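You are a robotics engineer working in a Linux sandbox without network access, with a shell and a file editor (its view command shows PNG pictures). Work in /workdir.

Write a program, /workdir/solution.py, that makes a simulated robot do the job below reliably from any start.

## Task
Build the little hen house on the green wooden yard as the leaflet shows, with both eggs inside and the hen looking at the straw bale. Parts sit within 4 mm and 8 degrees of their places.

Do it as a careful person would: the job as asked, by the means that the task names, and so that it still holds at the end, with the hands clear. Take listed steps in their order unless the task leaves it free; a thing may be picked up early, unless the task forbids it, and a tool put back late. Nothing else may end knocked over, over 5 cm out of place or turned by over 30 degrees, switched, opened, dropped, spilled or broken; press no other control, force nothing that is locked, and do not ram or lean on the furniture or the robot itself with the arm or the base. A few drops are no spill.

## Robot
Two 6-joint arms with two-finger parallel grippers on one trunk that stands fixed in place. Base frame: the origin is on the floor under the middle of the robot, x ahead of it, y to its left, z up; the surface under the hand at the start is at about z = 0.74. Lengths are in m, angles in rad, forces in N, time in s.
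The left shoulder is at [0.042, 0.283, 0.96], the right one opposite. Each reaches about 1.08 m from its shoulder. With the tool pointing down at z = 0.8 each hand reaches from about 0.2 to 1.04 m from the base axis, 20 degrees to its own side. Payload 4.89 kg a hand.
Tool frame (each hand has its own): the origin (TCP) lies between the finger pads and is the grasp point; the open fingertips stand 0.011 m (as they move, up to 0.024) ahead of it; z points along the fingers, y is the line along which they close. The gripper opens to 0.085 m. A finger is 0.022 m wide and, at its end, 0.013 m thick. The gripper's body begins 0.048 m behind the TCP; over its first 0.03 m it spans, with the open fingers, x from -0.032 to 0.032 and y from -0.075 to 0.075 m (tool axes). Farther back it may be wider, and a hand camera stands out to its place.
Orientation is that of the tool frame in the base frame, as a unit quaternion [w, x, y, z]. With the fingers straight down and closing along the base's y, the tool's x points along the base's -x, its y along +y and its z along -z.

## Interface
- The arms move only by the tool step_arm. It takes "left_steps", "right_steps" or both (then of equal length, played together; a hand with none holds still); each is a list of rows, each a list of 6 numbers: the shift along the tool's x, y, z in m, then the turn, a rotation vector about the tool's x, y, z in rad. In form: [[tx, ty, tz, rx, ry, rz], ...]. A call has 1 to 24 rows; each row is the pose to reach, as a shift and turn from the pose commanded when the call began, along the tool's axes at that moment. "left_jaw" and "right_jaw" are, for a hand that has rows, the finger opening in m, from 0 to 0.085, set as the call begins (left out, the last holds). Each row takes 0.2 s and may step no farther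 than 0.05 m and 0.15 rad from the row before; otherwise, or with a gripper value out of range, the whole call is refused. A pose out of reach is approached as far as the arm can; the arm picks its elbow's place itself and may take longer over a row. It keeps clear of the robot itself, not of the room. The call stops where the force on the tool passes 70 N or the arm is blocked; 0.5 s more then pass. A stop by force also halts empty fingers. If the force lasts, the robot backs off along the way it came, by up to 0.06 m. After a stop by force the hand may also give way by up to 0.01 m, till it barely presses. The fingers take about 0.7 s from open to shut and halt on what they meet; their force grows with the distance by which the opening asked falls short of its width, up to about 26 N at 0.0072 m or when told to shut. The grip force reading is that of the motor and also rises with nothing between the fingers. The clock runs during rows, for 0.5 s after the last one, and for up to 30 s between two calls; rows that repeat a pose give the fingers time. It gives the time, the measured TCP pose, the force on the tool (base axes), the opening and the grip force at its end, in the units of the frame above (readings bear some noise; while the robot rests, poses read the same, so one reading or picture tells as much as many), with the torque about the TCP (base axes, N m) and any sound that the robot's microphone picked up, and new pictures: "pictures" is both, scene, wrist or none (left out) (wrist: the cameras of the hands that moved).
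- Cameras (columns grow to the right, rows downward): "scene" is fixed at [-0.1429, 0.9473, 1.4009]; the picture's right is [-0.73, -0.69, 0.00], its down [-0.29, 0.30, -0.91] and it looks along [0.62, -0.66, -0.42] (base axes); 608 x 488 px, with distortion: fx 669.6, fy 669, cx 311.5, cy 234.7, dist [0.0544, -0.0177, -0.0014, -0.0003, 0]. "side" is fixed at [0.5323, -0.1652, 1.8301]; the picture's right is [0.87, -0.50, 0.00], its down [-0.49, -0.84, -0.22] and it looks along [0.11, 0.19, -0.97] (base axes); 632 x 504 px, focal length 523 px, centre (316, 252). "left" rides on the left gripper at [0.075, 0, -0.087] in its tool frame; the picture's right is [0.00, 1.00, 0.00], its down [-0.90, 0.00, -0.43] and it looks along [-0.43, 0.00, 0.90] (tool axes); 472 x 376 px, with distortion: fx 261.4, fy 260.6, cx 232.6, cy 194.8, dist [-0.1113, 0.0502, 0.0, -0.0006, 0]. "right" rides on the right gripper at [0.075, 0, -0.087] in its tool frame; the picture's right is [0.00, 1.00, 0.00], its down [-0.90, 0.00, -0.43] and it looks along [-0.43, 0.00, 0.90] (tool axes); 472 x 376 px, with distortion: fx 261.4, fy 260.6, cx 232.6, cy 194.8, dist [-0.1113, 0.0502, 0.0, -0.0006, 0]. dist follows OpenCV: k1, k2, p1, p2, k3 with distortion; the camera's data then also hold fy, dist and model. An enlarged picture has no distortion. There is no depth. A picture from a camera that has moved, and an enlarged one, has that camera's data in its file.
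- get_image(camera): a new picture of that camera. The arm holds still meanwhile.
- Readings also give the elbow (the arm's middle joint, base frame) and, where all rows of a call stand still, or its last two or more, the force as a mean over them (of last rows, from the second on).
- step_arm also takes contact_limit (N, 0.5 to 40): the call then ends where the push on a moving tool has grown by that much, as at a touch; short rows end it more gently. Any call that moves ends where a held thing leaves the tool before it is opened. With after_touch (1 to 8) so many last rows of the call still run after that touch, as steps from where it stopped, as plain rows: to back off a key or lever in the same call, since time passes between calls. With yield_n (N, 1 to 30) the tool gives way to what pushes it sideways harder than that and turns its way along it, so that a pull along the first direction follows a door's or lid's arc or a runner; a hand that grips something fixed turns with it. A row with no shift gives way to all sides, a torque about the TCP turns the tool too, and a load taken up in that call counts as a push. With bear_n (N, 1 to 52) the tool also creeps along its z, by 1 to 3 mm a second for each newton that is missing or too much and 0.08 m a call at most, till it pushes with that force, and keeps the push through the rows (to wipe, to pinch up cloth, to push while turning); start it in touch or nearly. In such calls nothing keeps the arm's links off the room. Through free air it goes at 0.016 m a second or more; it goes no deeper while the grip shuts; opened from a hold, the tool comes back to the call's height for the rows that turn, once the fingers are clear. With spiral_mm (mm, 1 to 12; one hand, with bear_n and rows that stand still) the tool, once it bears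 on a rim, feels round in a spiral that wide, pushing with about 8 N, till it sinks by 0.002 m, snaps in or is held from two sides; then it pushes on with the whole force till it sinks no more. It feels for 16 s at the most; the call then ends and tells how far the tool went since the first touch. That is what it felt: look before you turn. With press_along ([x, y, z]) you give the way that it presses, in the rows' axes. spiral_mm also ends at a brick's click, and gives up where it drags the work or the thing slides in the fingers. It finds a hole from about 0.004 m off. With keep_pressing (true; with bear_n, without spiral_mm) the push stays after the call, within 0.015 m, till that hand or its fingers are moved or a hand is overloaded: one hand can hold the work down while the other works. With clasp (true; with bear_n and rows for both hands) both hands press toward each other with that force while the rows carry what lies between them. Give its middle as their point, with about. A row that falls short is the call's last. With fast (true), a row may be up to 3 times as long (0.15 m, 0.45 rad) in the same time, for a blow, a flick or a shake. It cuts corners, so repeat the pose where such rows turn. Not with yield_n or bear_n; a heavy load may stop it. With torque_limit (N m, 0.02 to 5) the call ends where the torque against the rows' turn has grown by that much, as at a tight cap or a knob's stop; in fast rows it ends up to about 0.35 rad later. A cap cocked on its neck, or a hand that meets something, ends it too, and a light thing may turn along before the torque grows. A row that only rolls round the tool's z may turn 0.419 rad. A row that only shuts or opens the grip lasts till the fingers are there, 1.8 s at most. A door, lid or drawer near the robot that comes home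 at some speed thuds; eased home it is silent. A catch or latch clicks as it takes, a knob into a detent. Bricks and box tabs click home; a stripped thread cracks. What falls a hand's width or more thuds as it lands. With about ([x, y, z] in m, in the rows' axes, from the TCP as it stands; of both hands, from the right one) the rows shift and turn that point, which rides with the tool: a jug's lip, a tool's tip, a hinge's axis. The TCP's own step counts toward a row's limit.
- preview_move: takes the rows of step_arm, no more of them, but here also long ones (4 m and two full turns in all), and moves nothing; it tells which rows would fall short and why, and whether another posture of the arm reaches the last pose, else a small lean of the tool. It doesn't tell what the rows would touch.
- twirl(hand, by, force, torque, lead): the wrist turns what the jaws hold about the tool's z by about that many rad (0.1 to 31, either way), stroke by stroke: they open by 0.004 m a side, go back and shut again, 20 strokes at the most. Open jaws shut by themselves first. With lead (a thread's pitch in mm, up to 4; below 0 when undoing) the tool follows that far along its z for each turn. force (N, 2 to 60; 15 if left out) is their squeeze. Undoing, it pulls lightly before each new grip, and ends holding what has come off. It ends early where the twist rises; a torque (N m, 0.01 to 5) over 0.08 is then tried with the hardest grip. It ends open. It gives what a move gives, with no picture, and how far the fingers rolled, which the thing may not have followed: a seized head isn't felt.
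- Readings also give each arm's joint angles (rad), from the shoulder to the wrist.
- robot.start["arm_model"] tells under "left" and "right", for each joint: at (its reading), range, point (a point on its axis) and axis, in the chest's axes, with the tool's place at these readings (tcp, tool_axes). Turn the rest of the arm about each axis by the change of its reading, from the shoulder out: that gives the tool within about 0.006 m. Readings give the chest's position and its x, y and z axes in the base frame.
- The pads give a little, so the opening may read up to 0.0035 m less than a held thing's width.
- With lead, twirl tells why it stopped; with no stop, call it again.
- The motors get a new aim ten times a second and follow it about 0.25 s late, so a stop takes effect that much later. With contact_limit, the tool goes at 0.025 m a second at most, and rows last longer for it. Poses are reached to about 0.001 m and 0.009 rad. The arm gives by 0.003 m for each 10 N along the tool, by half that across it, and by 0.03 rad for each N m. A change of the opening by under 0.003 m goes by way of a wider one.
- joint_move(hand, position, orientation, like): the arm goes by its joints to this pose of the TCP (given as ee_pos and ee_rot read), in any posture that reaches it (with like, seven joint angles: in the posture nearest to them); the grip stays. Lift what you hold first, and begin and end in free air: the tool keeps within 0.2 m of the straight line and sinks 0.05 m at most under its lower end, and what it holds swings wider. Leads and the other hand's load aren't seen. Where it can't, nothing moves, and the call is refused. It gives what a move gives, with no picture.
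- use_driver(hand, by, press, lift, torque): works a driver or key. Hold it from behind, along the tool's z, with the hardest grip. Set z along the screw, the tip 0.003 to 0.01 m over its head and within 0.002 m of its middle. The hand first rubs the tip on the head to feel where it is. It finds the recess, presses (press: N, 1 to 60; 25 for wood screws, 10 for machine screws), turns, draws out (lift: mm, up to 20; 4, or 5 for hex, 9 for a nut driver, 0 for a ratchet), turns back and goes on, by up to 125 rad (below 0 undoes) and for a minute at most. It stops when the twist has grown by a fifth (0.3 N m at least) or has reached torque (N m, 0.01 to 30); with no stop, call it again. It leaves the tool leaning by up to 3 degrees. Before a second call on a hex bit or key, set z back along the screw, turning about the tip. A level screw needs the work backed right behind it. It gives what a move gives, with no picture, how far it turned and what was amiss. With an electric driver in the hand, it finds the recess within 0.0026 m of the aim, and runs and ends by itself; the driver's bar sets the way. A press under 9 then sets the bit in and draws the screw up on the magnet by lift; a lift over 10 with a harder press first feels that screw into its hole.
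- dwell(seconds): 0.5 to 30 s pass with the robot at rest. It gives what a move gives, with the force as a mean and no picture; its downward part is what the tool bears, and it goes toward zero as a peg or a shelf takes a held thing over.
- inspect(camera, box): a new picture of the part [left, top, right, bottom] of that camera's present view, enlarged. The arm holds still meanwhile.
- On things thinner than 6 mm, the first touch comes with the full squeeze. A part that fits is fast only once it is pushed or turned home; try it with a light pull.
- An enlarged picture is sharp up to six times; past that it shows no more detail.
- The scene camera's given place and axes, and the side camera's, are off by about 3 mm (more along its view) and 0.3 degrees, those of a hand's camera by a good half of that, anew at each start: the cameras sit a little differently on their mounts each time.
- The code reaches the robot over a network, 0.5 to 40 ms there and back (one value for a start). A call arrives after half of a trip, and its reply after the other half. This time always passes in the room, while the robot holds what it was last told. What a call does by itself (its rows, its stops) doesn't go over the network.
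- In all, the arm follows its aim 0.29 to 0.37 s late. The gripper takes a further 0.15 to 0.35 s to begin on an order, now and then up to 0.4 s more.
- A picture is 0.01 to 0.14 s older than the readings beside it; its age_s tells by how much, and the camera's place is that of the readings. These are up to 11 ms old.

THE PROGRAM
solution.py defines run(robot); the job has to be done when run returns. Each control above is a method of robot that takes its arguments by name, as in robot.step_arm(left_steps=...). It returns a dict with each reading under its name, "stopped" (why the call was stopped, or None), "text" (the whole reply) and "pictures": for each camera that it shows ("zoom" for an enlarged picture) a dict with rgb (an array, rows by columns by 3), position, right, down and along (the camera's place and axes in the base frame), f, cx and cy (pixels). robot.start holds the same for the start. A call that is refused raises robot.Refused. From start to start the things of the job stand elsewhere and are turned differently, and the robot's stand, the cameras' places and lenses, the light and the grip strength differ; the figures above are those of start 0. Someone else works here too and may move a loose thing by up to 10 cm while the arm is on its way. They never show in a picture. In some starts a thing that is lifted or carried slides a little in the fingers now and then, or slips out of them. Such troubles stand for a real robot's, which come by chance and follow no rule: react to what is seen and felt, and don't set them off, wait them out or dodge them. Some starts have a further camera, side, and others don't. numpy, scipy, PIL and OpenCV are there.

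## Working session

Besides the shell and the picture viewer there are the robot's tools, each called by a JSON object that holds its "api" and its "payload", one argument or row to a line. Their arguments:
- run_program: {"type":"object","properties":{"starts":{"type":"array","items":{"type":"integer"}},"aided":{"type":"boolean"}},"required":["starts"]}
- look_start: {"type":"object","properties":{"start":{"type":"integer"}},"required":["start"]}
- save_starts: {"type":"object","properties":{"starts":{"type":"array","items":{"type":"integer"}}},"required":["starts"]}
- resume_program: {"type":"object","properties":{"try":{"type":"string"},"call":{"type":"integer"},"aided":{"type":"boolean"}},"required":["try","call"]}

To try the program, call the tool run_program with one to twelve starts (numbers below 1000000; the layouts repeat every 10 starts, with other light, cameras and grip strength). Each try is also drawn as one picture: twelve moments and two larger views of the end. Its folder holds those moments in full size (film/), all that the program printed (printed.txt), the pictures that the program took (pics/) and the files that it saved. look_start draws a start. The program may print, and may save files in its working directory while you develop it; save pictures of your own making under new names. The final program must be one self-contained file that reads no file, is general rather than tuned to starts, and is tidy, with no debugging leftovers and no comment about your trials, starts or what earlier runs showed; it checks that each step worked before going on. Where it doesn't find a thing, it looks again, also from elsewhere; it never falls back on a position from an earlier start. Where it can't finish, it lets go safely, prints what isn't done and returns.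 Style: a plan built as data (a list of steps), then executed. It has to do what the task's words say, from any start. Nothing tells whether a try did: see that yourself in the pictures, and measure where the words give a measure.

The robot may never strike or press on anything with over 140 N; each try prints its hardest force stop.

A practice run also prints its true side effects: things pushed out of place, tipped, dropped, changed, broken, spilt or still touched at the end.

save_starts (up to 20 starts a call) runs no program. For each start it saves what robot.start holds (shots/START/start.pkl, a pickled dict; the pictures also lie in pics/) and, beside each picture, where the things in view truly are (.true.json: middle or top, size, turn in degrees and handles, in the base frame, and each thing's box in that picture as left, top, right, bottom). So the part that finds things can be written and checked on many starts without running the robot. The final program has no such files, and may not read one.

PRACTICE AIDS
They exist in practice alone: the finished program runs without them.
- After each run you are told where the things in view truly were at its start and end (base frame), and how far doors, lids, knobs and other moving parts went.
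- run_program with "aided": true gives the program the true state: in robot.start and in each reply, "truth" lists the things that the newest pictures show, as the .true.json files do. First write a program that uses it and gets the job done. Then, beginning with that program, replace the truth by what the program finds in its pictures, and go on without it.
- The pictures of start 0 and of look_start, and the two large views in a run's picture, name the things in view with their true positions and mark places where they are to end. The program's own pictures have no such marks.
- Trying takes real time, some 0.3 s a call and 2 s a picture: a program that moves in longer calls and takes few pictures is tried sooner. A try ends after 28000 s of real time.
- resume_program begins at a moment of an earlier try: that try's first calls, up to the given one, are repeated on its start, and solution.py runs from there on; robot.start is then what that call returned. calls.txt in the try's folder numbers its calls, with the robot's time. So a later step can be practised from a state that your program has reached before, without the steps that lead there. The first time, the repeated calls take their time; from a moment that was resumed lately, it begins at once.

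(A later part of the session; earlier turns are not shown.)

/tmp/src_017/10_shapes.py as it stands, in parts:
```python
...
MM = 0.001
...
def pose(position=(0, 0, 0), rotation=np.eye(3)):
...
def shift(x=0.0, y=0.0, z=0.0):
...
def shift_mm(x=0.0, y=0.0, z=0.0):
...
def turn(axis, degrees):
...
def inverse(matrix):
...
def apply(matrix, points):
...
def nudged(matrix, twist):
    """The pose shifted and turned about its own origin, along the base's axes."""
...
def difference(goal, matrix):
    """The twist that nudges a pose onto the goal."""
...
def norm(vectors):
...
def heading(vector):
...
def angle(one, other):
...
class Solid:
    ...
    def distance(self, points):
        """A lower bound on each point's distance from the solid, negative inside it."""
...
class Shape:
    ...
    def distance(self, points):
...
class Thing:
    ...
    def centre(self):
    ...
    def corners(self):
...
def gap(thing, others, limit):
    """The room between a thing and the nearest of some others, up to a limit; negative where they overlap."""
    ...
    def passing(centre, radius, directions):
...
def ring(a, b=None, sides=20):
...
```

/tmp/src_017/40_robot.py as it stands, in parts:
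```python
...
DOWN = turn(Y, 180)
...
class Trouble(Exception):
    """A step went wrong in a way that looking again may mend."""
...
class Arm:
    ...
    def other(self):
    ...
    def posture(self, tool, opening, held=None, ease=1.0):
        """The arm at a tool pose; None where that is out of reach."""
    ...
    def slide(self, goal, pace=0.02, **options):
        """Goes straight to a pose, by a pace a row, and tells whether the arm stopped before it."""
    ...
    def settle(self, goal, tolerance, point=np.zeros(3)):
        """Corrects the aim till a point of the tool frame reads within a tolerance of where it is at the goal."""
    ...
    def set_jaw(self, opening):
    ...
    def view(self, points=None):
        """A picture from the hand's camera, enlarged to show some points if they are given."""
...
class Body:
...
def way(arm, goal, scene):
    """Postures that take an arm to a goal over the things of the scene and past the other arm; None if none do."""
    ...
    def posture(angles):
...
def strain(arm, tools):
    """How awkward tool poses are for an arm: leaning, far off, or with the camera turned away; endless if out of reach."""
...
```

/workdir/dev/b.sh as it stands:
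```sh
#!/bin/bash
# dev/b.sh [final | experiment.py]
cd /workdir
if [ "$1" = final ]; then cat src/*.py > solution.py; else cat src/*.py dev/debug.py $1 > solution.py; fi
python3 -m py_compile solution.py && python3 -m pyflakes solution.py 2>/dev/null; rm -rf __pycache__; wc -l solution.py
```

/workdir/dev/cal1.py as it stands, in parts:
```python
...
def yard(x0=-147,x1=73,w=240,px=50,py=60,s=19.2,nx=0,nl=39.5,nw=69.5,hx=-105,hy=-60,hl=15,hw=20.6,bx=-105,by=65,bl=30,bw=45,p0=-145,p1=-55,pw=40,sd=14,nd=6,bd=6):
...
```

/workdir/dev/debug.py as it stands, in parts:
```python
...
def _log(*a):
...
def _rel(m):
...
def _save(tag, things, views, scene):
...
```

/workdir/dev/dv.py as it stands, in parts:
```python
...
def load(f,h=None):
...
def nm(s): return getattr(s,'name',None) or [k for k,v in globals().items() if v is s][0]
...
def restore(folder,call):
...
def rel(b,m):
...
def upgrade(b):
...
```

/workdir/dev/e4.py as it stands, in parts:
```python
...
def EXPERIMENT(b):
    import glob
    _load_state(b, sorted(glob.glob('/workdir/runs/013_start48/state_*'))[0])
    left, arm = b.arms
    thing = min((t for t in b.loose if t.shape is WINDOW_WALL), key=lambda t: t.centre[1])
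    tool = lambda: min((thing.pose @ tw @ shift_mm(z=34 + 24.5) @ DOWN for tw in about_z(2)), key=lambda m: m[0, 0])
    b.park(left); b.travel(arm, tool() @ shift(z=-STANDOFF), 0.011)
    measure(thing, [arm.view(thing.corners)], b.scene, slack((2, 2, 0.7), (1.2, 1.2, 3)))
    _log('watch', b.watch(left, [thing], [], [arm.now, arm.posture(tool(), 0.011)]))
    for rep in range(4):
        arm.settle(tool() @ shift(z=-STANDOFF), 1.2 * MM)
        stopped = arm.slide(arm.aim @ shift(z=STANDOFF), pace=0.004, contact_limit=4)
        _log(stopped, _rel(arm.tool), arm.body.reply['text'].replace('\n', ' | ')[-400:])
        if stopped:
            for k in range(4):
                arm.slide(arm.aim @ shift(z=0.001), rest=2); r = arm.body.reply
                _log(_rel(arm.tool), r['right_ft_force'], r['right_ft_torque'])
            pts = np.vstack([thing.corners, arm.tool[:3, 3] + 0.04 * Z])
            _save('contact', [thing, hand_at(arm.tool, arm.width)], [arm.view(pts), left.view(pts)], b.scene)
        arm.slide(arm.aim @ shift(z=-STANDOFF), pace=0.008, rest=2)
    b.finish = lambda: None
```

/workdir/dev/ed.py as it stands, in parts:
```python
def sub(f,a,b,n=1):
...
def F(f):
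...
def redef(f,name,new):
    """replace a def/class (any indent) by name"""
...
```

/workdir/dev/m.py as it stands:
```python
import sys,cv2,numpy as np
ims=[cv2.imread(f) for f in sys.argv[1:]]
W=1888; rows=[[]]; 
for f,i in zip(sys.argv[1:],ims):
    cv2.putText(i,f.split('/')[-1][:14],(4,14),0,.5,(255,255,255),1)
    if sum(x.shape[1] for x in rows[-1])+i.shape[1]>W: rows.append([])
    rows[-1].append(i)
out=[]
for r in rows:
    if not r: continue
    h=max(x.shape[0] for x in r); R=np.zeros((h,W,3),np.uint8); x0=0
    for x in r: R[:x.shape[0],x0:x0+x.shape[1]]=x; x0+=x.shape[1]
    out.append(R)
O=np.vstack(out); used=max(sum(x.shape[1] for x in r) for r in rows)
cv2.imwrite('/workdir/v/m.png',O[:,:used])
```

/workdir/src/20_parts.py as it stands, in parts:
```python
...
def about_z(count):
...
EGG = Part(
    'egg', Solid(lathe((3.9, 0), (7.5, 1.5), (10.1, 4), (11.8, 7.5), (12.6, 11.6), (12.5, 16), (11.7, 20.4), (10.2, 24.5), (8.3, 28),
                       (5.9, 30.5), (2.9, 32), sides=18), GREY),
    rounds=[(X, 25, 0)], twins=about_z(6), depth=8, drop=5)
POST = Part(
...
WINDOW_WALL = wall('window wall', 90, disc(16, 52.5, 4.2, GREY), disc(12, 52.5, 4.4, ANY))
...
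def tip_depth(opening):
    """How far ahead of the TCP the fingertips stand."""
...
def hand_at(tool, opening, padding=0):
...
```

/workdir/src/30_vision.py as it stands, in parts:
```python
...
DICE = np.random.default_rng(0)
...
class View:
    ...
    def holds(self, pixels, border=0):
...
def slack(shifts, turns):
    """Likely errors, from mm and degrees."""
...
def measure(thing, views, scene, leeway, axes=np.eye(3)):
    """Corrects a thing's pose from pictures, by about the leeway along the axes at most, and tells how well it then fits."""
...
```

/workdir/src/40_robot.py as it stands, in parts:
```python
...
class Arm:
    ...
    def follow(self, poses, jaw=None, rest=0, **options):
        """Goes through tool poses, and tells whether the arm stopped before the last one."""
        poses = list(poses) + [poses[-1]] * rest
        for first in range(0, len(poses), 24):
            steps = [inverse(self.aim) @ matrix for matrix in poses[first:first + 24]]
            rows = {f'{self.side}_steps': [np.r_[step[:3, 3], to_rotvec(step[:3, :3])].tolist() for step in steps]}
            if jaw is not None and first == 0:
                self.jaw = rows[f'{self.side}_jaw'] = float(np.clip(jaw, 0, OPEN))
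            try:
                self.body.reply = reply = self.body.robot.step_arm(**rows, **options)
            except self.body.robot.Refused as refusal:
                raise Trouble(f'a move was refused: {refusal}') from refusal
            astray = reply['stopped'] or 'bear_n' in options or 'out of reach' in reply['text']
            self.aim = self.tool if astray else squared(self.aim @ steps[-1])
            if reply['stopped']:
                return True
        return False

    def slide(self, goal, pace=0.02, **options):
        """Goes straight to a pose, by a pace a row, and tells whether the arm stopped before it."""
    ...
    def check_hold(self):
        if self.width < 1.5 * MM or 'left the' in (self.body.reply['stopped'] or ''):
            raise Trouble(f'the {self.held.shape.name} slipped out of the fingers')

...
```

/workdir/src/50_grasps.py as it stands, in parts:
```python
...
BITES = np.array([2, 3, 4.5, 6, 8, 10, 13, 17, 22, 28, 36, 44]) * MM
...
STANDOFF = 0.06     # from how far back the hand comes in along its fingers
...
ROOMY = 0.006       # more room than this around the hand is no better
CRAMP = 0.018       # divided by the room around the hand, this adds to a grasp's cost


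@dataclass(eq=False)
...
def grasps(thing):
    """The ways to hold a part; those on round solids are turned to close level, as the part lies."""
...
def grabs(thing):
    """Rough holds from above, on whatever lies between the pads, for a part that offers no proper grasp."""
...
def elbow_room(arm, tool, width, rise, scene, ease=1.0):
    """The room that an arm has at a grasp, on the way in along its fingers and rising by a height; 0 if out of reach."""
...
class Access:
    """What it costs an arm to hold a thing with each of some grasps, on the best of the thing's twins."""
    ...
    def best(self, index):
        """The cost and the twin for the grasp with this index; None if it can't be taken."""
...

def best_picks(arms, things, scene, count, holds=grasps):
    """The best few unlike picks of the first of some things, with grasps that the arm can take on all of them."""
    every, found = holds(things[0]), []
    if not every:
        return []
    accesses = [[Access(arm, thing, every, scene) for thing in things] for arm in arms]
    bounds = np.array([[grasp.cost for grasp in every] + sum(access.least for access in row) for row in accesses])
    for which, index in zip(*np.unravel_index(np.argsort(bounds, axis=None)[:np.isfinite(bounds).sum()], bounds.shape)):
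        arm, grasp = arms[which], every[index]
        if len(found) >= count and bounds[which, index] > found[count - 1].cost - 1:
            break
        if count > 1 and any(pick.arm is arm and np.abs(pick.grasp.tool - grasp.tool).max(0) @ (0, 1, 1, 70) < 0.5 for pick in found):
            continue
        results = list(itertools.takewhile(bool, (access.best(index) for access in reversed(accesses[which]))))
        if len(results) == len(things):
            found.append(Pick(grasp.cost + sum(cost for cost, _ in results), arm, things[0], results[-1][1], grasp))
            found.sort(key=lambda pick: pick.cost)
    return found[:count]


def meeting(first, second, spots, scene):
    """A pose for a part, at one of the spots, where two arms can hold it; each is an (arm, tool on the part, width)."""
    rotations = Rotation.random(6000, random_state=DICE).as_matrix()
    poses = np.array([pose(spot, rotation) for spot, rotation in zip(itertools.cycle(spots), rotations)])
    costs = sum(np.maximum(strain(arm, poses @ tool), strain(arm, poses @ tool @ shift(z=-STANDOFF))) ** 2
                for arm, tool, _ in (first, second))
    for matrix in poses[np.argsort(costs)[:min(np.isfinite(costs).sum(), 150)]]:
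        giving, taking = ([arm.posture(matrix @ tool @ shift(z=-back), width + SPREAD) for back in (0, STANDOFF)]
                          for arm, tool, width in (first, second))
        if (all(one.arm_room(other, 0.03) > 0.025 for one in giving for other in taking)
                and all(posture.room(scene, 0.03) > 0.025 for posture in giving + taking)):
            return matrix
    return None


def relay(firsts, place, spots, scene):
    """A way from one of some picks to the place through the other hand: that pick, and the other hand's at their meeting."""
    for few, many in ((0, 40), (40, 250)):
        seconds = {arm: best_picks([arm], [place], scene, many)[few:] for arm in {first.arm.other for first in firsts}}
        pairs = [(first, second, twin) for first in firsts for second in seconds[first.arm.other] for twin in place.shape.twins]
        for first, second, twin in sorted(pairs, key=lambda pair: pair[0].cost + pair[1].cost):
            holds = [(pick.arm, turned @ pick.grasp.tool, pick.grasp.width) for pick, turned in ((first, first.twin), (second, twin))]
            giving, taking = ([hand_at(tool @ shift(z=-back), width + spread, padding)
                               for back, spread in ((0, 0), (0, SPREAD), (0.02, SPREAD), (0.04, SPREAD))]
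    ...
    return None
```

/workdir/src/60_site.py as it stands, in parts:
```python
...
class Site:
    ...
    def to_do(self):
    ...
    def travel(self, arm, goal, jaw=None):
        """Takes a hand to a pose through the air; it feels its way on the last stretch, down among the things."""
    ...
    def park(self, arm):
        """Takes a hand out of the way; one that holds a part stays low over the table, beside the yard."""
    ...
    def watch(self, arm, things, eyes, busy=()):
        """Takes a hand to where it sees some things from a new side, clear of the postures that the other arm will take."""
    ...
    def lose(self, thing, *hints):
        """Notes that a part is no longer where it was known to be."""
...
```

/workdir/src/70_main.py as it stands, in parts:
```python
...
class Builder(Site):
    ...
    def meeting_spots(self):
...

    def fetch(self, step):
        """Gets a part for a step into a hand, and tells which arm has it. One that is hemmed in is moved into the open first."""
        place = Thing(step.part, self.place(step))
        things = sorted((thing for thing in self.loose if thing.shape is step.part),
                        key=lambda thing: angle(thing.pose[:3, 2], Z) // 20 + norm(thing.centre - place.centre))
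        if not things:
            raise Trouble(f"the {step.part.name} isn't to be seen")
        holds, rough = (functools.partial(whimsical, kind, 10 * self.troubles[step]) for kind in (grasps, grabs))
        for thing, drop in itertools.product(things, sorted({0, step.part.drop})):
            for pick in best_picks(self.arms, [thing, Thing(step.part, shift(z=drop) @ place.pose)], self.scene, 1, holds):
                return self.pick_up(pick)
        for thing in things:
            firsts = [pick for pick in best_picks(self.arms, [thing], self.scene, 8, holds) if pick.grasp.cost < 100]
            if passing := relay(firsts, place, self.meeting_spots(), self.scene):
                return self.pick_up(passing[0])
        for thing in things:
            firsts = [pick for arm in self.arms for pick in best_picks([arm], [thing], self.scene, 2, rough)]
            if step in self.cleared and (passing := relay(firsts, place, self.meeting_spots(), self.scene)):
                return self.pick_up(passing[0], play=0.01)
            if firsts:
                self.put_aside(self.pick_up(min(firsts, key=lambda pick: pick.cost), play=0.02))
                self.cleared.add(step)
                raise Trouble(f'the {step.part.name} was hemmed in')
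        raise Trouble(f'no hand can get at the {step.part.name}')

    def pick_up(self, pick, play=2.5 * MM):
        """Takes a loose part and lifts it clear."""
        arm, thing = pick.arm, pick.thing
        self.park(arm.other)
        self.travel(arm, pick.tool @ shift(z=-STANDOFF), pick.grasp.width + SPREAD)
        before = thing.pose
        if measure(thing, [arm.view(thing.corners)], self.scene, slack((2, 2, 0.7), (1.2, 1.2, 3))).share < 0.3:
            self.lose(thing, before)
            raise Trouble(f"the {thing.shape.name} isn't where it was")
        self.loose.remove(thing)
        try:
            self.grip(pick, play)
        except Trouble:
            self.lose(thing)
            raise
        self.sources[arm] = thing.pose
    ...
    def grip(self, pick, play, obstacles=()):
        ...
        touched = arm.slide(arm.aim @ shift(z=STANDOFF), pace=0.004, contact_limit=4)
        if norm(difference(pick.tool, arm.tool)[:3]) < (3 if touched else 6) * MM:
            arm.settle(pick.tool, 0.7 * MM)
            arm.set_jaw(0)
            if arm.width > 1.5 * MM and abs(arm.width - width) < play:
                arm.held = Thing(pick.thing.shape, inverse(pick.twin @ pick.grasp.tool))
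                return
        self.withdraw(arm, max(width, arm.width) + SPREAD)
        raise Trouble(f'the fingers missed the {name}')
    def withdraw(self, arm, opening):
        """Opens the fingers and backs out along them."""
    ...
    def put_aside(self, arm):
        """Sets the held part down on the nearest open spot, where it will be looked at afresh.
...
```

```bash
cd /workdir; cat > dev/e7.py <<'E'
RESUME = '/workdir/runs/018_start87'
def EXPERIMENT(b):
    left, arm = b.arms
    thing = min((t for t in b.loose if t.shape is WINDOW_WALL), key=lambda t: t.centre[1])
    tool = lambda: min((thing.pose @ tw @ shift_mm(z=42 + 24.5) @ DOWN for tw in about_z(2)), key=lambda m: m[0, 0])
    b.park(left); b.travel(arm, tool() @ shift(z=-STANDOFF), 0.011)
    measure(thing, [arm.view(thing.corners)], b.scene, slack((2, 2, 0.7), (1.2, 1.2, 3)))
    _log('watch', b.watch(left, [thing], [], [arm.now, arm.posture(tool(), 0.011)]))
    for rep in range(3):
        arm.settle(tool() @ shift(z=-STANDOFF), 1.2 * MM)
        stopped = arm.slide(arm.aim @ shift(z=STANDOFF), pace=0.004, contact_limit=4)
        _log(stopped, _rel(arm.tool), arm.body.reply['text'].replace('\n', ' | ')[-400:])
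        pts = np.vstack([thing.corners, arm.tool[:3, 3] + 0.04 * Z])
        _save('contact', [thing, hand_at(arm.tool, arm.width)], [arm.view(pts), left.view(pts)], b.scene)
        if stopped:
            for k in range(4):
                arm.slide(arm.aim @ shift(z=0.001), rest=2); r = arm.body.reply
                _log(_rel(arm.tool), r['right_ft_force'], r['right_ft_torque'])
        arm.slide(arm.aim @ shift(z=-STANDOFF), pace=0.008, rest=2)
    b.finish = lambda: None
E
dev/b.sh dev/e7.py
```

```text
2163 solution.py
```

{"api": "resume_program", "payload": {
  "try": "018_start87",
  "call": 504
}}

```text
start 87: the program ran to its end; ended at 1218 s after 20 calls; force stops 0; side effects: none; picture: runs/019_start87/film.png
truly, at the start (base frame, m): grooved post middle [0.71, 0.102, 0.805], turned -90.0 degrees; grooved post middle [0.785, 0.102, 0.805], turned -90.0 degrees; grooved post middle [0.86, 0.102, 0.805], turned -90.0 degrees; grooved post middle [0.935, 0.102, 0.805], turned -90.0 degrees; plain wall middle [0.908, -0.334, 0.791], turned 0.0 degrees; window wall middle [0.908, -0.378, 0.791], turned 0.0 degrees; doorway wall middle [0.908, -0.422, 0.791], turned 0.0 degrees; window wall middle [0.908, -0.466, 0.791], turned 0.0 degrees; ceiling frame middle [0.746, 0.289, 0.753], turned 92.0 degrees; roof gable middle [0.908, -0.245, 0.786], turned 0.0 degrees; roof gable middle [0.908, -0.289, 0.786], turned 0.0 degrees; hen house roof middle [0.953, 0.313, 0.786], turned 65.0 degrees; weather vane middle [0.748, -0.304, 0.756], turned -75.0 degrees; nesting block middle [0.778, -0.545, 0.75], turned -95.0 degrees; wooden egg middle [0.78, -0.365, 0.776], turned -90.0 degrees; wooden egg middle [0.708, -0.365, 0.776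], turned -90.0 degrees
truly, at the end (base frame, m): grooved post middle [0.775, -0.135, 0.809], turned -90.0 degrees; grooved post middle [0.775, -0.015, 0.809], turned -90.0 degrees; grooved post middle [0.875, -0.014, 0.809], turned -90.0 degrees; grooved post middle [0.875, -0.134, 0.809], turned 0.0 degrees; plain wall middle [0.875, -0.074, 0.813], turned 90.0 degrees; window wall middle [0.826, -0.014, 0.813], turned 1.0 degrees; doorway wall middle [0.908, -0.421, 0.791], turned 0.0 degrees; window wall middle [0.908, -0.466, 0.791], turned 0.0 degrees; ceiling frame middle [0.746, 0.289, 0.753], turned 92.0 degrees; roof gable middle [0.908, -0.245, 0.786], turned 0.0 degrees; roof gable middle [0.908, -0.289, 0.786], turned 0.0 degrees; hen house roof middle [0.953, 0.313, 0.786], turned 65.0 degrees; weather vane middle [0.748, -0.304, 0.756], turned -75.0 degrees; nesting block middle [0.825, -0.075, 0.778], turned -90.0 degrees; wooden egg middle [0.821, -0.063, 0.797], turned -87.0 degrees; wooden egg middle [0.825, -0.091, 0.797], turned -90.0 degrees
```

```bash
cd /workdir; cut -c1-420 runs/019_start87/log.txt | grep -v END; ls runs/019_start87/ov; python3 dev/m.py runs/019_start87/ov/*contact*.jpg
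```

```text
1193/   3 measure window wall share 0.85 w 128 moved [0.28 0.04 0.44] [ 0.16 -0.09  0.01] [  82.4 -389.8  -21.8] tilt 2.6 yaw 0.1 ov/001_window_wall
1193/   4 watch False
1200/   4 reach r off aim [-1.03 -0.14 17.1 ]
1200/   4 False [  82.9 -392.1   43.5] tilt 177.3 yaw -179.8 ght_ft_force: [0.7, 0.3, -0.5] | right_ft_torque: [0.0, 0.03, -0.03] | right_width: 0.0109 | right_grip_force: 0.1 | right_joint angles: [-0.227, 1.031, 0.0, 0.848, 1.874, 1.524, -0.234] | right_elbow: [0.4174, -0.4943, 1.1775] | right joints allow a turn about the tool's z of: [3.142, -2.793] | chest position: [-0.0002, -0.0, 0.96] | chest axes: [[1.0, 0.0
1208/   4 reach r off aim [-1.15 -1.04 17.61]
1208/   4 False [  82.2 -392.2   44.6] tilt 177.2 yaw -179.8 ight_ft_force: [0.3, 0.4, 0.2] | right_ft_torque: [0.01, 0.03, -0.01] | right_width: 0.0109 | right_grip_force: 0.1 | right_joint angles: [-0.227, 1.028, 0.0, 0.85, 1.873, 1.524, -0.234] | right_elbow: [0.4158, -0.4962, 1.1817] | right joints allow a turn about the tool's z of: [3.142, -2.793] | chest position: [-0.0002, -0.0, 0.96] | chest axes: [[1.0, 0.0
1215/   4 reach r off aim [-0.75 -0.26 18.05]
1215/   4 False [  82.6 -393.    45. ] tilt 177.2 yaw -179.6 t_ft_force: [-0.2, 0.9, 0.6] | right_ft_torque: [0.01, -0.02, -0.02] | right_width: 0.0109 | right_grip_force: 0.0 | right_joint angles: [-0.229, 1.028, 0.0, 0.848, 1.871, 1.524, -0.236] | right_elbow: [0.4146, -0.4958, 1.1778] | right joints allow a turn about the tool's z of: [3.142, -2.793] | chest position: [-0.0002, -0.0, 0.96] | chest axes: [[1.0, 0.0
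1218/   4 yard [824.69 -74.71 773.9 ] real 1066 calls 524 MB 115
001_window_wall.jpg
001_window_wall.pkl
002_contact.jpg
002_contact.pkl
003_contact.jpg
003_contact.pkl
004_contact.jpg
004_contact.pkl
```

View /workdir/v/m.png

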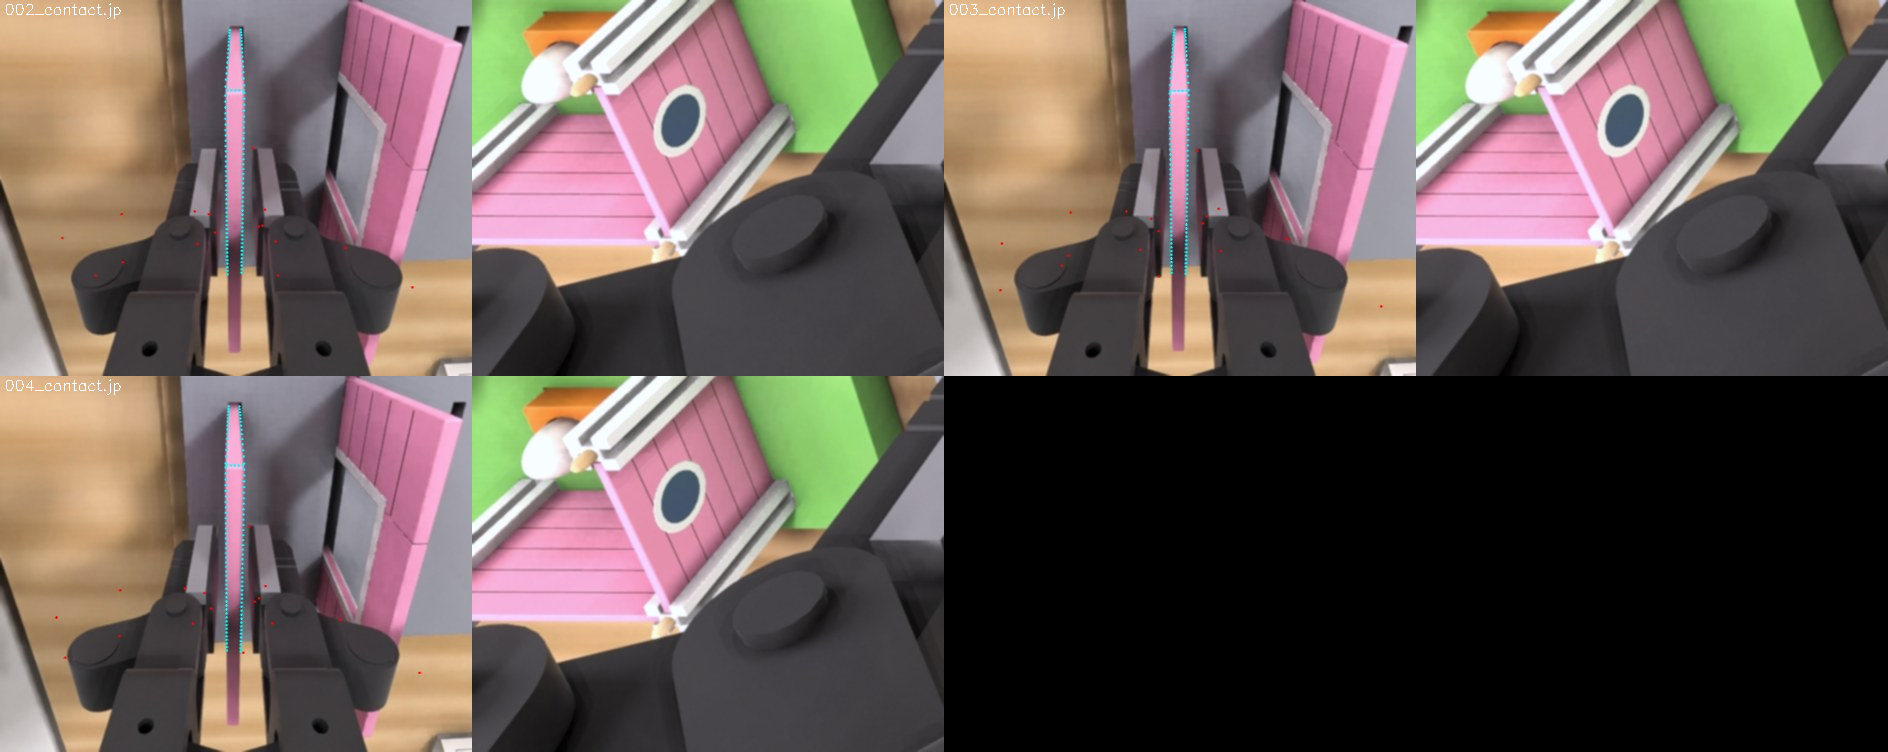

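```bash
cd /workdir; for r in 018_start87 017_start71 018_start86; do echo == $r; grep "reach [r] off\|move r.*\(CONTACT\|left the\|bear\|blocked\|force\)\|TEXT\|DEV DROP" runs/$r/log.txt | sed 's/  */ /g; s/F \[[^]]*\]//' | cut -c1-170 | head -32; done
```

```text
== 018_start87
 414/ 155 reach r off aim [-0.29 0.55 0.56]
 450/ 159 move r {'contact_limit': 3} tip [0.7 0.8 0.2] tilt 0.3 yaw 0.1  w 68.1 CONTACT
 489/ 164 reach r off aim [ 0.13 0.9 -0.79]
 496/ 165 DEV DROP egg [ -47. -290.1 47.2] tilt 0.0 yaw -0.5
 597/ 196 reach r off aim [-0.53 0.84 -0.08]
 658/ 204 reach r off aim [ 0.12 -1.17 -1.48]
 900/ 226 reach r off aim [-1.05 -1.67 -0.55]
 964/ 238 reach r off aim [-1.31 -0.45 -0.71]
 969/ 238 DEV DROP plain wall [ 82.3 -258. 25.4] tilt 2.3 yaw 0.2
1072/ 267 move r {'contact_limit': 4} tool [ 60.9 -263.1 53.5] tilt 176.9 yaw 179.7  w 11.4 CONTACT
1137/ 275 reach r off aim [ 0.86 -0.31 -1.26]
1202/ 281 move r {'contact_limit': 4} tool [ 82. -392.1 49.9] tilt 177.5 yaw -179.8  w 11.4 CONTACT
1311/ 314 move r {'contact_limit': 4} tool [ 82.4 -392.4 49.9] tilt 177.4 yaw -179.8  w 11.7 CONTACT
1420/ 346 move r {'contact_limit': 4} tool [ 82.4 -392.3 49.5] tilt 177.5 yaw 179.8  w 10.7 CONTACT
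1531/ 380 reach r off aim [-0.81 -1.5 0.82]
1594/ 387 reach r off aim [0.65 0.28 0.34]
1720/ 414 reach r off aim [-1.43 -0.26 0.35]
1777/ 419 reach r off aim [-1.1 -0.62 0.14]
1788/ 420 DEV DROP gable [ 82.6 -214.4 60.4] tilt 0.2 yaw -179.8
1884/ 450 reach r off aim [-0.49 -0.21 0.65]
2020/ 482 reach r off aim [ 0.14 -0.16 -0.01]
2060/ 487 move r {'contact_limit': 3} tip [-104.6 65.9 -1.4] tilt 0.1 yaw -179.8  w 44.2 CONTACT
2071/ 487 move r {'contact_limit': 3} tip [-103.9 65.6 -0.5] tilt 0.1 yaw -179.8  w 44.2 CONTACT
2083/ 487 move r {'contact_limit': 3} tip [-105.2 65.6 -3.9] tilt 0.3 yaw -179.9  w 44.2 CONTACT
2123/ 498 reach r off aim [-0.59 -0.42 -0.43]
2203/ 512 reach r off aim [-0.82 0.26 1. ]
== 017_start71
 432/ 155 reach r off aim [ 0.31 0.72 -0.14]
 491/ 163 reach r off aim [ 0.48 -0.29 0.31]
 498/ 163 DEV DROP egg [ -46.4 -291.1 47.7] tilt 0.7 yaw 0.8
 637/ 195 reach r off aim [ 1.03 0.29 -0.17]
 711/ 206 reach r off aim [-0.38 -0.45 -0.2 ]
 721/ 206 move r {'contact_limit': 3} tip [ -65.7 -186.1 -11.5] tilt 100.6 yaw -84.1  w 31.8 CONTACT
 875/ 263 reach r off aim [-0.31 1.07 1.27]
 886/ 263 move r {'contact_limit': 3} tip [ -82.3 -208.6 -12.1] tilt 96.2 yaw -74.5  w 24.4 CONTACT
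1041/ 317 reach r off aim [-1.72 -0.39 0.27]
1051/ 317 move r {'contact_limit': 3} tip [ -84.3 -206.5 -12.8] tilt 97.1 yaw -74.6  w 32.5 CONTACT
1212/ 374 reach r off aim [0.14 0.56 0.2 ]
1222/ 375 move r {'contact_limit': 3} tip [ -83.7 -208.9 -11.2] tilt 96.9 yaw -102.5  w 32.4 CONTACT
1388/ 439 reach r off aim [ 1.59 -0.35 1.23]
1402/ 439 move r {'contact_limit': 3} tip [ -83.1 -205.7 -12.5] tilt 94.7 yaw -69.0  w 32.2 CONTACT
1563/ 506 reach r off aim [-1.22 -0.29 0.34]
1573/ 507 move r {'contact_limit': 3} tip [ -83.9 -207. -12.5] tilt 97.4 yaw -68.1  w 31.9 CONTACT
2371/ 639 reach r off aim [-3.56 7.64 8.6 ]
2437/ 647 reach r off aim [-5.16 7.26 8.48]
2503/ 653 reach r off aim [-7.36 8.27 7.16]
2565/ 659 reach r off aim [-7.86 7.42 7.16]
2651/ 675 DEV DROP ceiling frame [-89.4 364.2 80.1] tilt 0.1 yaw 62.7
2823/ 721 reach r off aim [-3.54 7.03 8.86]
2889/ 725 reach r off aim [-6.83 8.67 7.32]
3132/ 766 reach r off aim [-10.26 -7.4 -2.74]
3217/ 774 DEV DROP weather vane [-170.3 -275. 76.7] tilt 0.6 yaw -147.6
3219/ 774 TEXT ['heard: thud']
3361/ 814 reach r off aim [-0.25 11.13 6.42]
== 018_start86
 506/ 175 reach r off aim [1.6 2.39 1.41]
 571/ 183 reach r off aim [-1.48 3.22 2.28]
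 577/ 184 DEV DROP egg [-115.2 -290.6 47.2] tilt 0.6 yaw -0.4
 724/ 219 reach r off aim [-1.87 3.36 0.8 ]
1052/ 253 reach r off aim [6.09 3.44 2.58]
1120/ 261 reach r off aim [5.29 1.88 2.81]
1178/ 268 reach r off aim [6.38 3.11 3.87]
1224/ 273 move r {'contact_limit': 6} tip [ -0.4 -59.8 0.1] tilt 0.1 yaw 0.2  w 3.9 CONTACT
1248/ 276 reach r off aim [ 0.64 0.65 -0.62]
1287/ 281 move r {'contact_limit': 6} tip [-50.4 -0.8 -0.2] tilt 0.1 yaw -90.1  w 4.2 CONTACT
1452/ 327 reach r off aim [-0.74 -1.22 0.8 ]
1504/ 333 reach r off aim [-0.62 0.04 0.03]
1510/ 334 DEV DROP gable [ 83.4 -215.3 58.6] tilt 0.4 yaw 0.2
1637/ 365 reach r off aim [-0.67 -0.14 -0. ]
1777/ 404 reach r off aim [0.57 0.34 0.83]
1857/ 421 reach r off aim [-0.91 0.91 -0.34]
1869/ 422 DEV DROP hen [-116.3 -369.4 33. ] tilt 1.1 yaw -89.3
2020/ 469 reach r off aim [ 0.3 -0.25 0.03]
2160/ 502 reach r off aim [-1.51 0.19 0.07]
```

```bash
cd /workdir; sed -n 492,512p runs/018_start87/calls.txt; echo; cat runs/019_start87/calls.txt | tail -22; ls runs/018_start87 | grep -v state_; python3 - <<'E'
import pickle,numpy as np
np.set_printoptions(precision=4,suppress=True)
s=pickle.load(open('/workdir/runs/018_start87/state_0504.pkl','rb')); print(s['arms'][1][0], s['clock'])
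s=pickle.load(open('/workdir/runs/018_start87/state_0468.pkl','rb')); print(s['arms'][1][0], s['clock'])
E
```

```text
492 1167.1 s step_arm
493 1168.2 s step_arm
494 1169.3 s step_arm
495 1170.3 s step_arm
496 1171.4 s step_arm
497 1172.5 s step_arm
498 1174.3 s step_arm
499 1178.8 s step_arm
500 1180.3 s step_arm
501 1182.4 s step_arm
502 1185.0 s step_arm
503 1185.1 s inspect
504 1185.1 s inspect
505 1190.8 s step_arm
506 1195.2 s step_arm
507 1196.8 s step_arm
508 1196.8 s inspect
509 1198.2 s step_arm
510 1201.9 s step_arm
511 1203.1 s step_arm
512 1205.8 s step_arm

503 1182.4 s inspect
504 1182.4 s inspect
505 1186.8 s step_arm
506 1191.3 s step_arm
507 1192.9 s step_arm
508 1192.9 s inspect
509 1194.3 s step_arm
510 1195.4 s step_arm
511 1196.5 s step_arm
512 1200.3 s step_arm
513 1200.3 s inspect
514 1200.4 s inspect
515 1203.2 s step_arm
516 1204.3 s step_arm
517 1208.1 s step_arm
518 1208.2 s inspect
519 1208.2 s inspect
520 1211.0 s step_arm
521 1214.9 s step_arm
522 1214.9 s inspect
523 1214.9 s inspect
524 1217.8 s step_arm
calls.txt
film
film.png
log.txt
ov
pics
printed.txt
solution.py
start.pkl
[[-0.9998 -0.0156  0.0081  0.8234]
 [-0.0156  0.9999  0.0007 -0.0145]
 [-0.0081  0.0005 -1.      0.905 ]
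 [ 0.      0.      0.      1.    ]] 1185.0
[[ 0.0047 -1.      0.      0.8748]
 [-1.     -0.0047  0.     -0.0929]
 [-0.     -0.     -1.      0.9053]
 [ 0.      0.      0.      1.    ]] 1116.4
```

```bash
cd /workdir; cat > dev/t19.py <<'E'
exec(open('/workdir/dev/dv.py').read())
cv2.setNumThreads(1)
b=upgrade(restore('/workdir/runs/018_start82',int(sys.argv[1]))); step=b.to_do[0]
place=Thing(step.part,b.place(step)); high=Thing(step.part,shift(z=step.part.drop)@place.pose)
thing=[t for t in b.loose if t.shape is EGG][0]; print('yard',b.yard.pose[:3,3],'egg',rel(b,thing.pose),'top heading',heading(thing.pose[:3,2]))
every=grasps(thing); print(len(every))
from collections import defaultdict
for arm in b.arms:
    A,P=Access(arm,thing,every,b.scene),Access(arm,high,every,b.scene); tab=defaultdict(lambda:[[],[]])
    for i,g in enumerate(every):
        if g.tool[2,2]>0.1 or i%2: continue
        key=round(angle(g.tool[:3,2],-Z)); tip=apply(g.tool,(0,0,tip_depth(g.width)))
        if g.cost<100 and key>=29:
            if A.best(i) or A.best(i+1): tab[key][0].append(i)
            if P.best(i) or P.best(i+1): tab[key][1].append(i)
    for k in sorted(tab): print(arm.side,k,'pick',len(tab[k][0]),'place',len(tab[k][1]),'both',len(set(tab[k][0])&set(tab[k][1])))
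E
time python3 dev/t19.py 268; grep "egg" runs/018_start8[0134567]/log.txt | grep -A1 "pick_up [lr]" | grep "measure egg.*tilt \(9\|10\)" | cut -c1-200
```

```text
yard [0.67 0.12 0.77] egg [ -15.5 -158.6  -11.5] tilt 99.0 yaw -119.6 top heading -179.23945541449706
1660
left 30 pick 0 place 42 both 0
left 45 pick 0 place 36 both 0
left 60 pick 10 place 30 both 0
left 75 pick 56 place 0 both 0
left 90 pick 56 place 0 both 0
right 30 pick 0 place 40 both 0
right 45 pick 0 place 36 both 0
right 60 pick 10 place 28 both 0
right 75 pick 56 place 0 both 0
right 90 pick 56 place 0 both 0
real	0m37.487s
user	0m37.219s
sys	0m0.273s
```

```bash
cd /workdir; for r in runs/01[2678]_*; do echo "$r: $(grep -v '^$' $r/printed.txt | awk '/DEV DROP/{skip=1; next} skip&&/slipped/{skip=0; next} {print}' | grep -i "slipped\|shifted\|isn't where\|has moved" | cut -d: -f1,2 | sed 's/ out of the fingers//; s/^[^:]*: the //' | tr '\n' ';')"; done; python3 - <<'E'
exec(open('/workdir/dev/dv.py').read())
b=upgrade(restore('/workdir/runs/018_start82',268))
for t in b.scene: print(nm(t.shape),rel(b,t.pose))
E
```

```text
runs/012_start40: 
runs/012_start45: 
runs/016_start51: 
runs/016_start52: 
runs/016_start53: 
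runs/016_start55: 
runs/016_start57: 
runs/016_start59: ceiling frame isn't where it was;
runs/016_start64: 
runs/016_start66: place for the ceiling frame has moved;
runs/017_start70: weather vane slipped;weather vane isn't where it was;
runs/017_start71: 
runs/017_start72: nest slipped;
runs/017_start73: 
runs/017_start74: 
runs/017_start75: hen slipped;weather vane slipped;
runs/017_start76: 
runs/017_start77: 
runs/017_start78: gable slipped;
runs/017_start79: place for the window wall has moved;place for the doorway wall has moved;place for the ceiling frame has moved;
runs/018_start80: nest isn't where it was;
runs/018_start81: 
runs/018_start82: 
runs/018_start83: ceiling frame slipped;ceiling frame slipped;ceiling frame slipped;weather vane slipped;weather vane slipped;weather vane has shifted far in the fingers;
runs/018_start84: window wall slipped;
runs/018_start85: egg has shifted far in the fingers;post slipped;straw bale slipped;
runs/018_start86: place for the ceiling frame has moved;
runs/018_start87: 
YARD [0. 0. 0.] tilt 0.0 yaw 0.0
BRACKETS [0. 0. 0.] tilt 0.0 yaw 0.0
GROUND [0. 0. 0.] tilt 0.0 yaw 0.0
SIDE_TABLE [0. 0. 0.] tilt 0.0 yaw 0.0
LEAFLET [266.3 -67.5 -27.4] tilt 0.0 yaw 2.1
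POST_RACK [ -2.5 176.8 -25. ] tilt 0.0 yaw -0.0
WALL_RACK [  82.9 -279.9  -24.7] tilt 0.0 yaw 0.0
TRAY [ -80.9 -335.8  -25.3] tilt 0.0 yaw 0.0
post [-115.   176.8  -22. ] tilt 0.0 yaw 0.3
post [-40.1 176.8 -21.9] tilt 0.0 yaw 0.4
post [ 34.8 176.9 -22. ] tilt 0.1 yaw 0.5
post [109.8 176.8 -21.9] tilt 0.1 yaw -0.3
window wall [  83.8 -390.1  -21.3] tilt 2.2 yaw 0.0
doorway wall [  83.6 -346.4  -21.2] tilt 2.4 yaw 179.9
window wall [  83.2 -301.8  -21.9] tilt 2.6 yaw 0.2
plain wall [  83.4 -258.8  -22. ] tilt 1.9 yaw 179.9
gable [  83.1 -214.4   -7.8] tilt 0.4 yaw 0.1
gable [  83.2 -170.3   -8. ] tilt 0.0 yaw 180.0
hen [-116.5 -369.6  -20.2] tilt 1.2 yaw -89.8
roof [121.  407.7  30. ] tilt 2.6 yaw -76.2
straw bale [-125.9 -206.3  -25.6] tilt 0.9 yaw -73.2
ceiling frame [-103.   371.8  -25.7] tilt 0.1 yaw -25.2
egg [ -15.5 -158.6  -11.5] tilt 99.0 yaw -119.6
nest [-0.   0.7 -5.9] tilt 0.3 yaw 0.1
egg [ 0.2 16.4  6.3] tilt 0.4 yaw 0.8
```

```bash
cd /workdir; rm -rf /tmp/src_018; cp -r src /tmp/src_018; python3 - <<'E'
exec(open('dev/ed.py').read())
sub('20',"rounds=[(X, 25, 0)], twins=about_z(6)","pinches=[(Z, 32, (0, 0, 16))], rounds=[(X, 25, 0)], twins=about_z(6)")
sub('40',"""            if reply['stopped']:
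                return True
        return False
""","""            if reply['stopped']:
                return True
        self.aim = nudged(self.aim, difference(self.tool, self.aim) / 3)
        return False
""")
sub('40','''        """Goes through tool poses, and tells whether the arm stopped before the last one."""''',
'''        """Goes through tool poses, and tells whether the arm stopped before the last one.

        Rows count from the commanded pose, which can't be read; `aim` keeps track of it and is drawn toward the readings."""''')
redef('50','whimsical','''
def whimsical(choice, whim):
    """Some grasps with their costs raised at random by up to a whim, so that a second try need not repeat the first."""
    return [replace(grasp, cost=grasp.cost + DICE.uniform(0, whim)) for grasp in choice] if whim else choice
''')
sub('50','''def best_picks(arms, things, scene, count, holds=grasps):
    """The best few unlike picks of the first of some things, with grasps that the arm can take on all of them."""
    every, found = holds(things[0]), []
    if not every:
        return []
    accesses = [[Access(arm, thing, every, scene) for thing in things] for arm in arms]
    bounds = np.array([[grasp.cost for grasp in every] + sum(access.least for access in row) for row in accesses])
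''','''def best_picks(arms, things, scene, count, choice):
    """The best few unlike picks of the first of some things, with grasps of a choice that the arm can take on all of them."""
    if not choice:
        return []
    found, accesses = [], [[Access(arm, thing, choice, scene) for thing in things] for arm in arms]
    bounds = np.array([[grasp.cost for grasp in choice] + sum(access.least for access in row) for row in accesses])
''')
sub('50',"arm, grasp = arms[which], every[index]","arm, grasp = arms[which], choice[index]")
sub('50','''def meeting(first''','''def pick_rounds(arms, thing, scene, choice):
    """Lists of good picks of a thing; each list closes across other widths than those before it."""
    choice = [grasp for grasp in choice if grasp.cost < 100]
    while picks := best_picks(arms, [thing], scene, 8, choice):
        yield picks
        choice = [grasp for grasp in choice if all(grasp.width != pick.grasp.width for pick in picks)]


def meeting(first''')
sub('50','''    for few, many in ((0, 40), (40, 250)):
        seconds = {arm: best_picks([arm], [place], scene, many)[few:] for arm in {first.arm.other for first in firsts}}
''','''    place, takers = Thing(place.shape, shift(z=place.shape.drop) @ place.pose), {first.arm.other for first in firsts}
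    for few, many in ((0, 40), (40, 250)):
        seconds = {arm: best_picks([arm], [place], scene, many, grasps(place))[few:] for arm in takers}
''')
s=open(F('50')).read()+'''

def crowding(thing, others):
    """The share of the ground under and around a thing that others take up; 1 where that reaches past the table's edge."""
    rings = np.vstack([ring(size * thing.shape.radius + 0.01) for size in (0.3, 0.8, 1.3)])
    around = np.c_[rings + thing.centre[:2], np.full(len(rings), thing.corners[:, 2].min())]
    above, below = (np.min([other.shape.distance(apply(inverse(other.pose), around + height * Z)) for other in others], 0) < 0
                    for height in (4 * MM, -0.04))
    return above.mean() if below.any() and np.all(below | above) else 1.0


def best_shove(arms, thing, scene):
    """The arm, and its first and last tool pose, for pushing a part toward open ground with shut fingers; None if there is no way."""
    others, points, options = [other for other in scene if other is not thing], apply(thing.pose, thing.shape.wire), []
    for yaw in range(0, 360, 30):
        ahead = apply(turn(Z, yaw), X)
        track = [Thing(thing.shape, shift(*ahead * distance + 2 * MM * Z) @ thing.pose) for distance in np.linspace(0, SHOVE, 6)[1:]]
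        relief = crowding(track[0], others) * 0 + crowding(thing, others) - crowding(track[-1], others)
        if relief < 0.08 or any(gap(there, others, MM) < -MM for there in track):
            continue
        for rise in BITES[BITES < np.ptp(points[:, 2]) - 4 * MM]:
            frame = shift(z=points[:, 2].min() + rise) @ turn(Z, yaw)
            met = apply(inverse(frame), points)
            met = met[met[:, 2] > 2 * MM]
            middle = met[np.abs(met[:, 1] - met[:, 1].mean()).argmin(), 1]
            rear = met[np.abs(met[:, 1] - middle) < 0.011, 0].min()
            for arm, roll in itertools.product(arms, about_z(4)):
                first = frame @ shift(rear - 0.02, middle, tip_depth(0)) @ DOWN @ roll
                options.append((strain(arm, first) - 100 * relief + 2 * rise / MM + DICE.uniform(0, 10), arm, first, ahead))
    for _, arm, first, ahead in sorted(options, key=lambda option: option[0]):
        tools = [shift(*ahead * distance) @ first for distance in np.linspace(0, SHOVE + 0.01, 7)]
        if elbow_room(arm, first, 0, 0, scene) and all(elbow_room(arm, tool, 0, 0, others) for tool in tools[1:]):
            return arm, first, tools[-1]
    return None
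'''
open(F('50'),'w').write(s.replace("crowding(track[0], others) * 0 + ",""))
sub('50',"CRAMP = 0.018       # divided by the room around the hand, this adds to a grasp's cost\n","CRAMP = 0.018       # divided by the room around the hand, this adds to a grasp's cost\nSHOVE = 0.05        # how far a part is pushed to get it into the open\n")
redef('70','fetch','''
    def fetch(self, step):
        """Gets a part for a step into a hand, and tells which arm has it."""
        place, whim = Thing(step.part, self.place(step)), min(10 * self.troubles[step], 30)
        things = sorted((thing for thing in self.loose if thing.shape is step.part),
                        key=lambda thing: angle(thing.pose[:3, 2], Z) // 20 + norm(thing.centre - place.centre))
        if not things:
            raise Trouble(f"the {step.part.name} isn't to be seen")
        for thing, drop in itertools.product(things, sorted({0, step.part.drop})):
            ends = [thing, Thing(step.part, shift(z=drop) @ place.pose)]
            for pick in best_picks(self.arms, ends, self.scene, 1, whimsical(grasps(thing), whim)):
                return self.pick_up(pick)
        for thing in things:
            for firsts in pick_rounds(self.arms, thing, self.scene, whimsical(grasps(thing), whim)):
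                if passing := relay(firsts, place, self.meeting_spots(), self.scene):
                    return self.pick_up(passing[0])
        for thing in things:
            rough = whimsical(grabs(thing), whim)
            firsts = [pick for arm in self.arms for pick in best_picks([arm], [thing], self.scene, 2, rough)]
            if step in self.cleared and (passing := relay(firsts, place, self.meeting_spots(), self.scene)):
                return self.pick_up(passing[0], play=0.01)
            self.free(step, thing, firsts)
        raise Trouble(f'no hand can get at the {step.part.name}')

    def free(self, step, thing, picks):
        """Gets a hemmed-in part into the open, in turn by one of some rough picks and by a push; does nothing if neither can be done."""
        if (not picks or self.fumbles[step] % 2) and (shove := best_shove(self.arms, thing, self.scene)):
            self.fumbles[step] = 0
            self.push(thing, *shove)
        elif picks:
            self.fumbles[step] = 1
            self.put_aside(self.pick_up(min(picks, key=lambda pick: pick.cost), play=0.02))
            self.fumbles[step] = 0
            self.cleared.add(step)
        else:
            return
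        raise Trouble(f'the {step.part.name} was hemmed in')

    def push(self, thing, arm, first, last):
        """Lowers the shut fingers beside a loose part and pushes it along."""
        self.park(arm.other)
        self.travel(arm, first @ shift(z=-STANDOFF), 0)
        self.lose(thing)
        arm.settle(first @ shift(z=-STANDOFF), 1.2 * MM)
        if not arm.slide(arm.aim @ shift(z=STANDOFF), pace=0.004, contact_limit=4):
            arm.slide(last @ inverse(first) @ arm.aim, pace=0.004, contact_limit=5)
        self.withdraw(arm, 0)
''')
sub('70',"""        if norm(difference(pick.tool, arm.tool)[:3]) < (3 if touched else 6) * MM:
            arm.settle(pick.tool, 0.7 * MM)
            arm.set_jaw(0)
            if arm.width > 1.5 * MM and abs(arm.width - width) < play:
                arm.held = Thing(pick.thing.shape, inverse(pick.twin @ pick.grasp.tool))
                return
""","""        short = (inverse(arm.tool) @ pick.tool)[2, 3] if touched else 0
        if short < 8 * MM:
            if not touched:
                arm.settle(pick.tool, 0.7 * MM)
            arm.set_jaw(0)
            if arm.width > 1.5 * MM and abs(arm.width - width) < play:
                arm.held = Thing(pick.thing.shape, shift(z=short) @ inverse(pick.twin @ pick.grasp.tool))
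                return
""")
E
grep -n "self.cleared\|fumbles" src/70_main.py
```

```text
14:        self.sources, self.troubles, self.misses, self.cleared = {}, Counter(), Counter(), set()
37:            if step in self.cleared and (passing := relay(firsts, place, self.meeting_spots(), self.scene)):
44:        if (not picks or self.fumbles[step] % 2) and (shove := best_shove(self.arms, thing, self.scene)):
45:            self.fumbles[step] = 0
48:            self.fumbles[step] = 1
50:            self.fumbles[step] = 0
51:            self.cleared.add(step)
```

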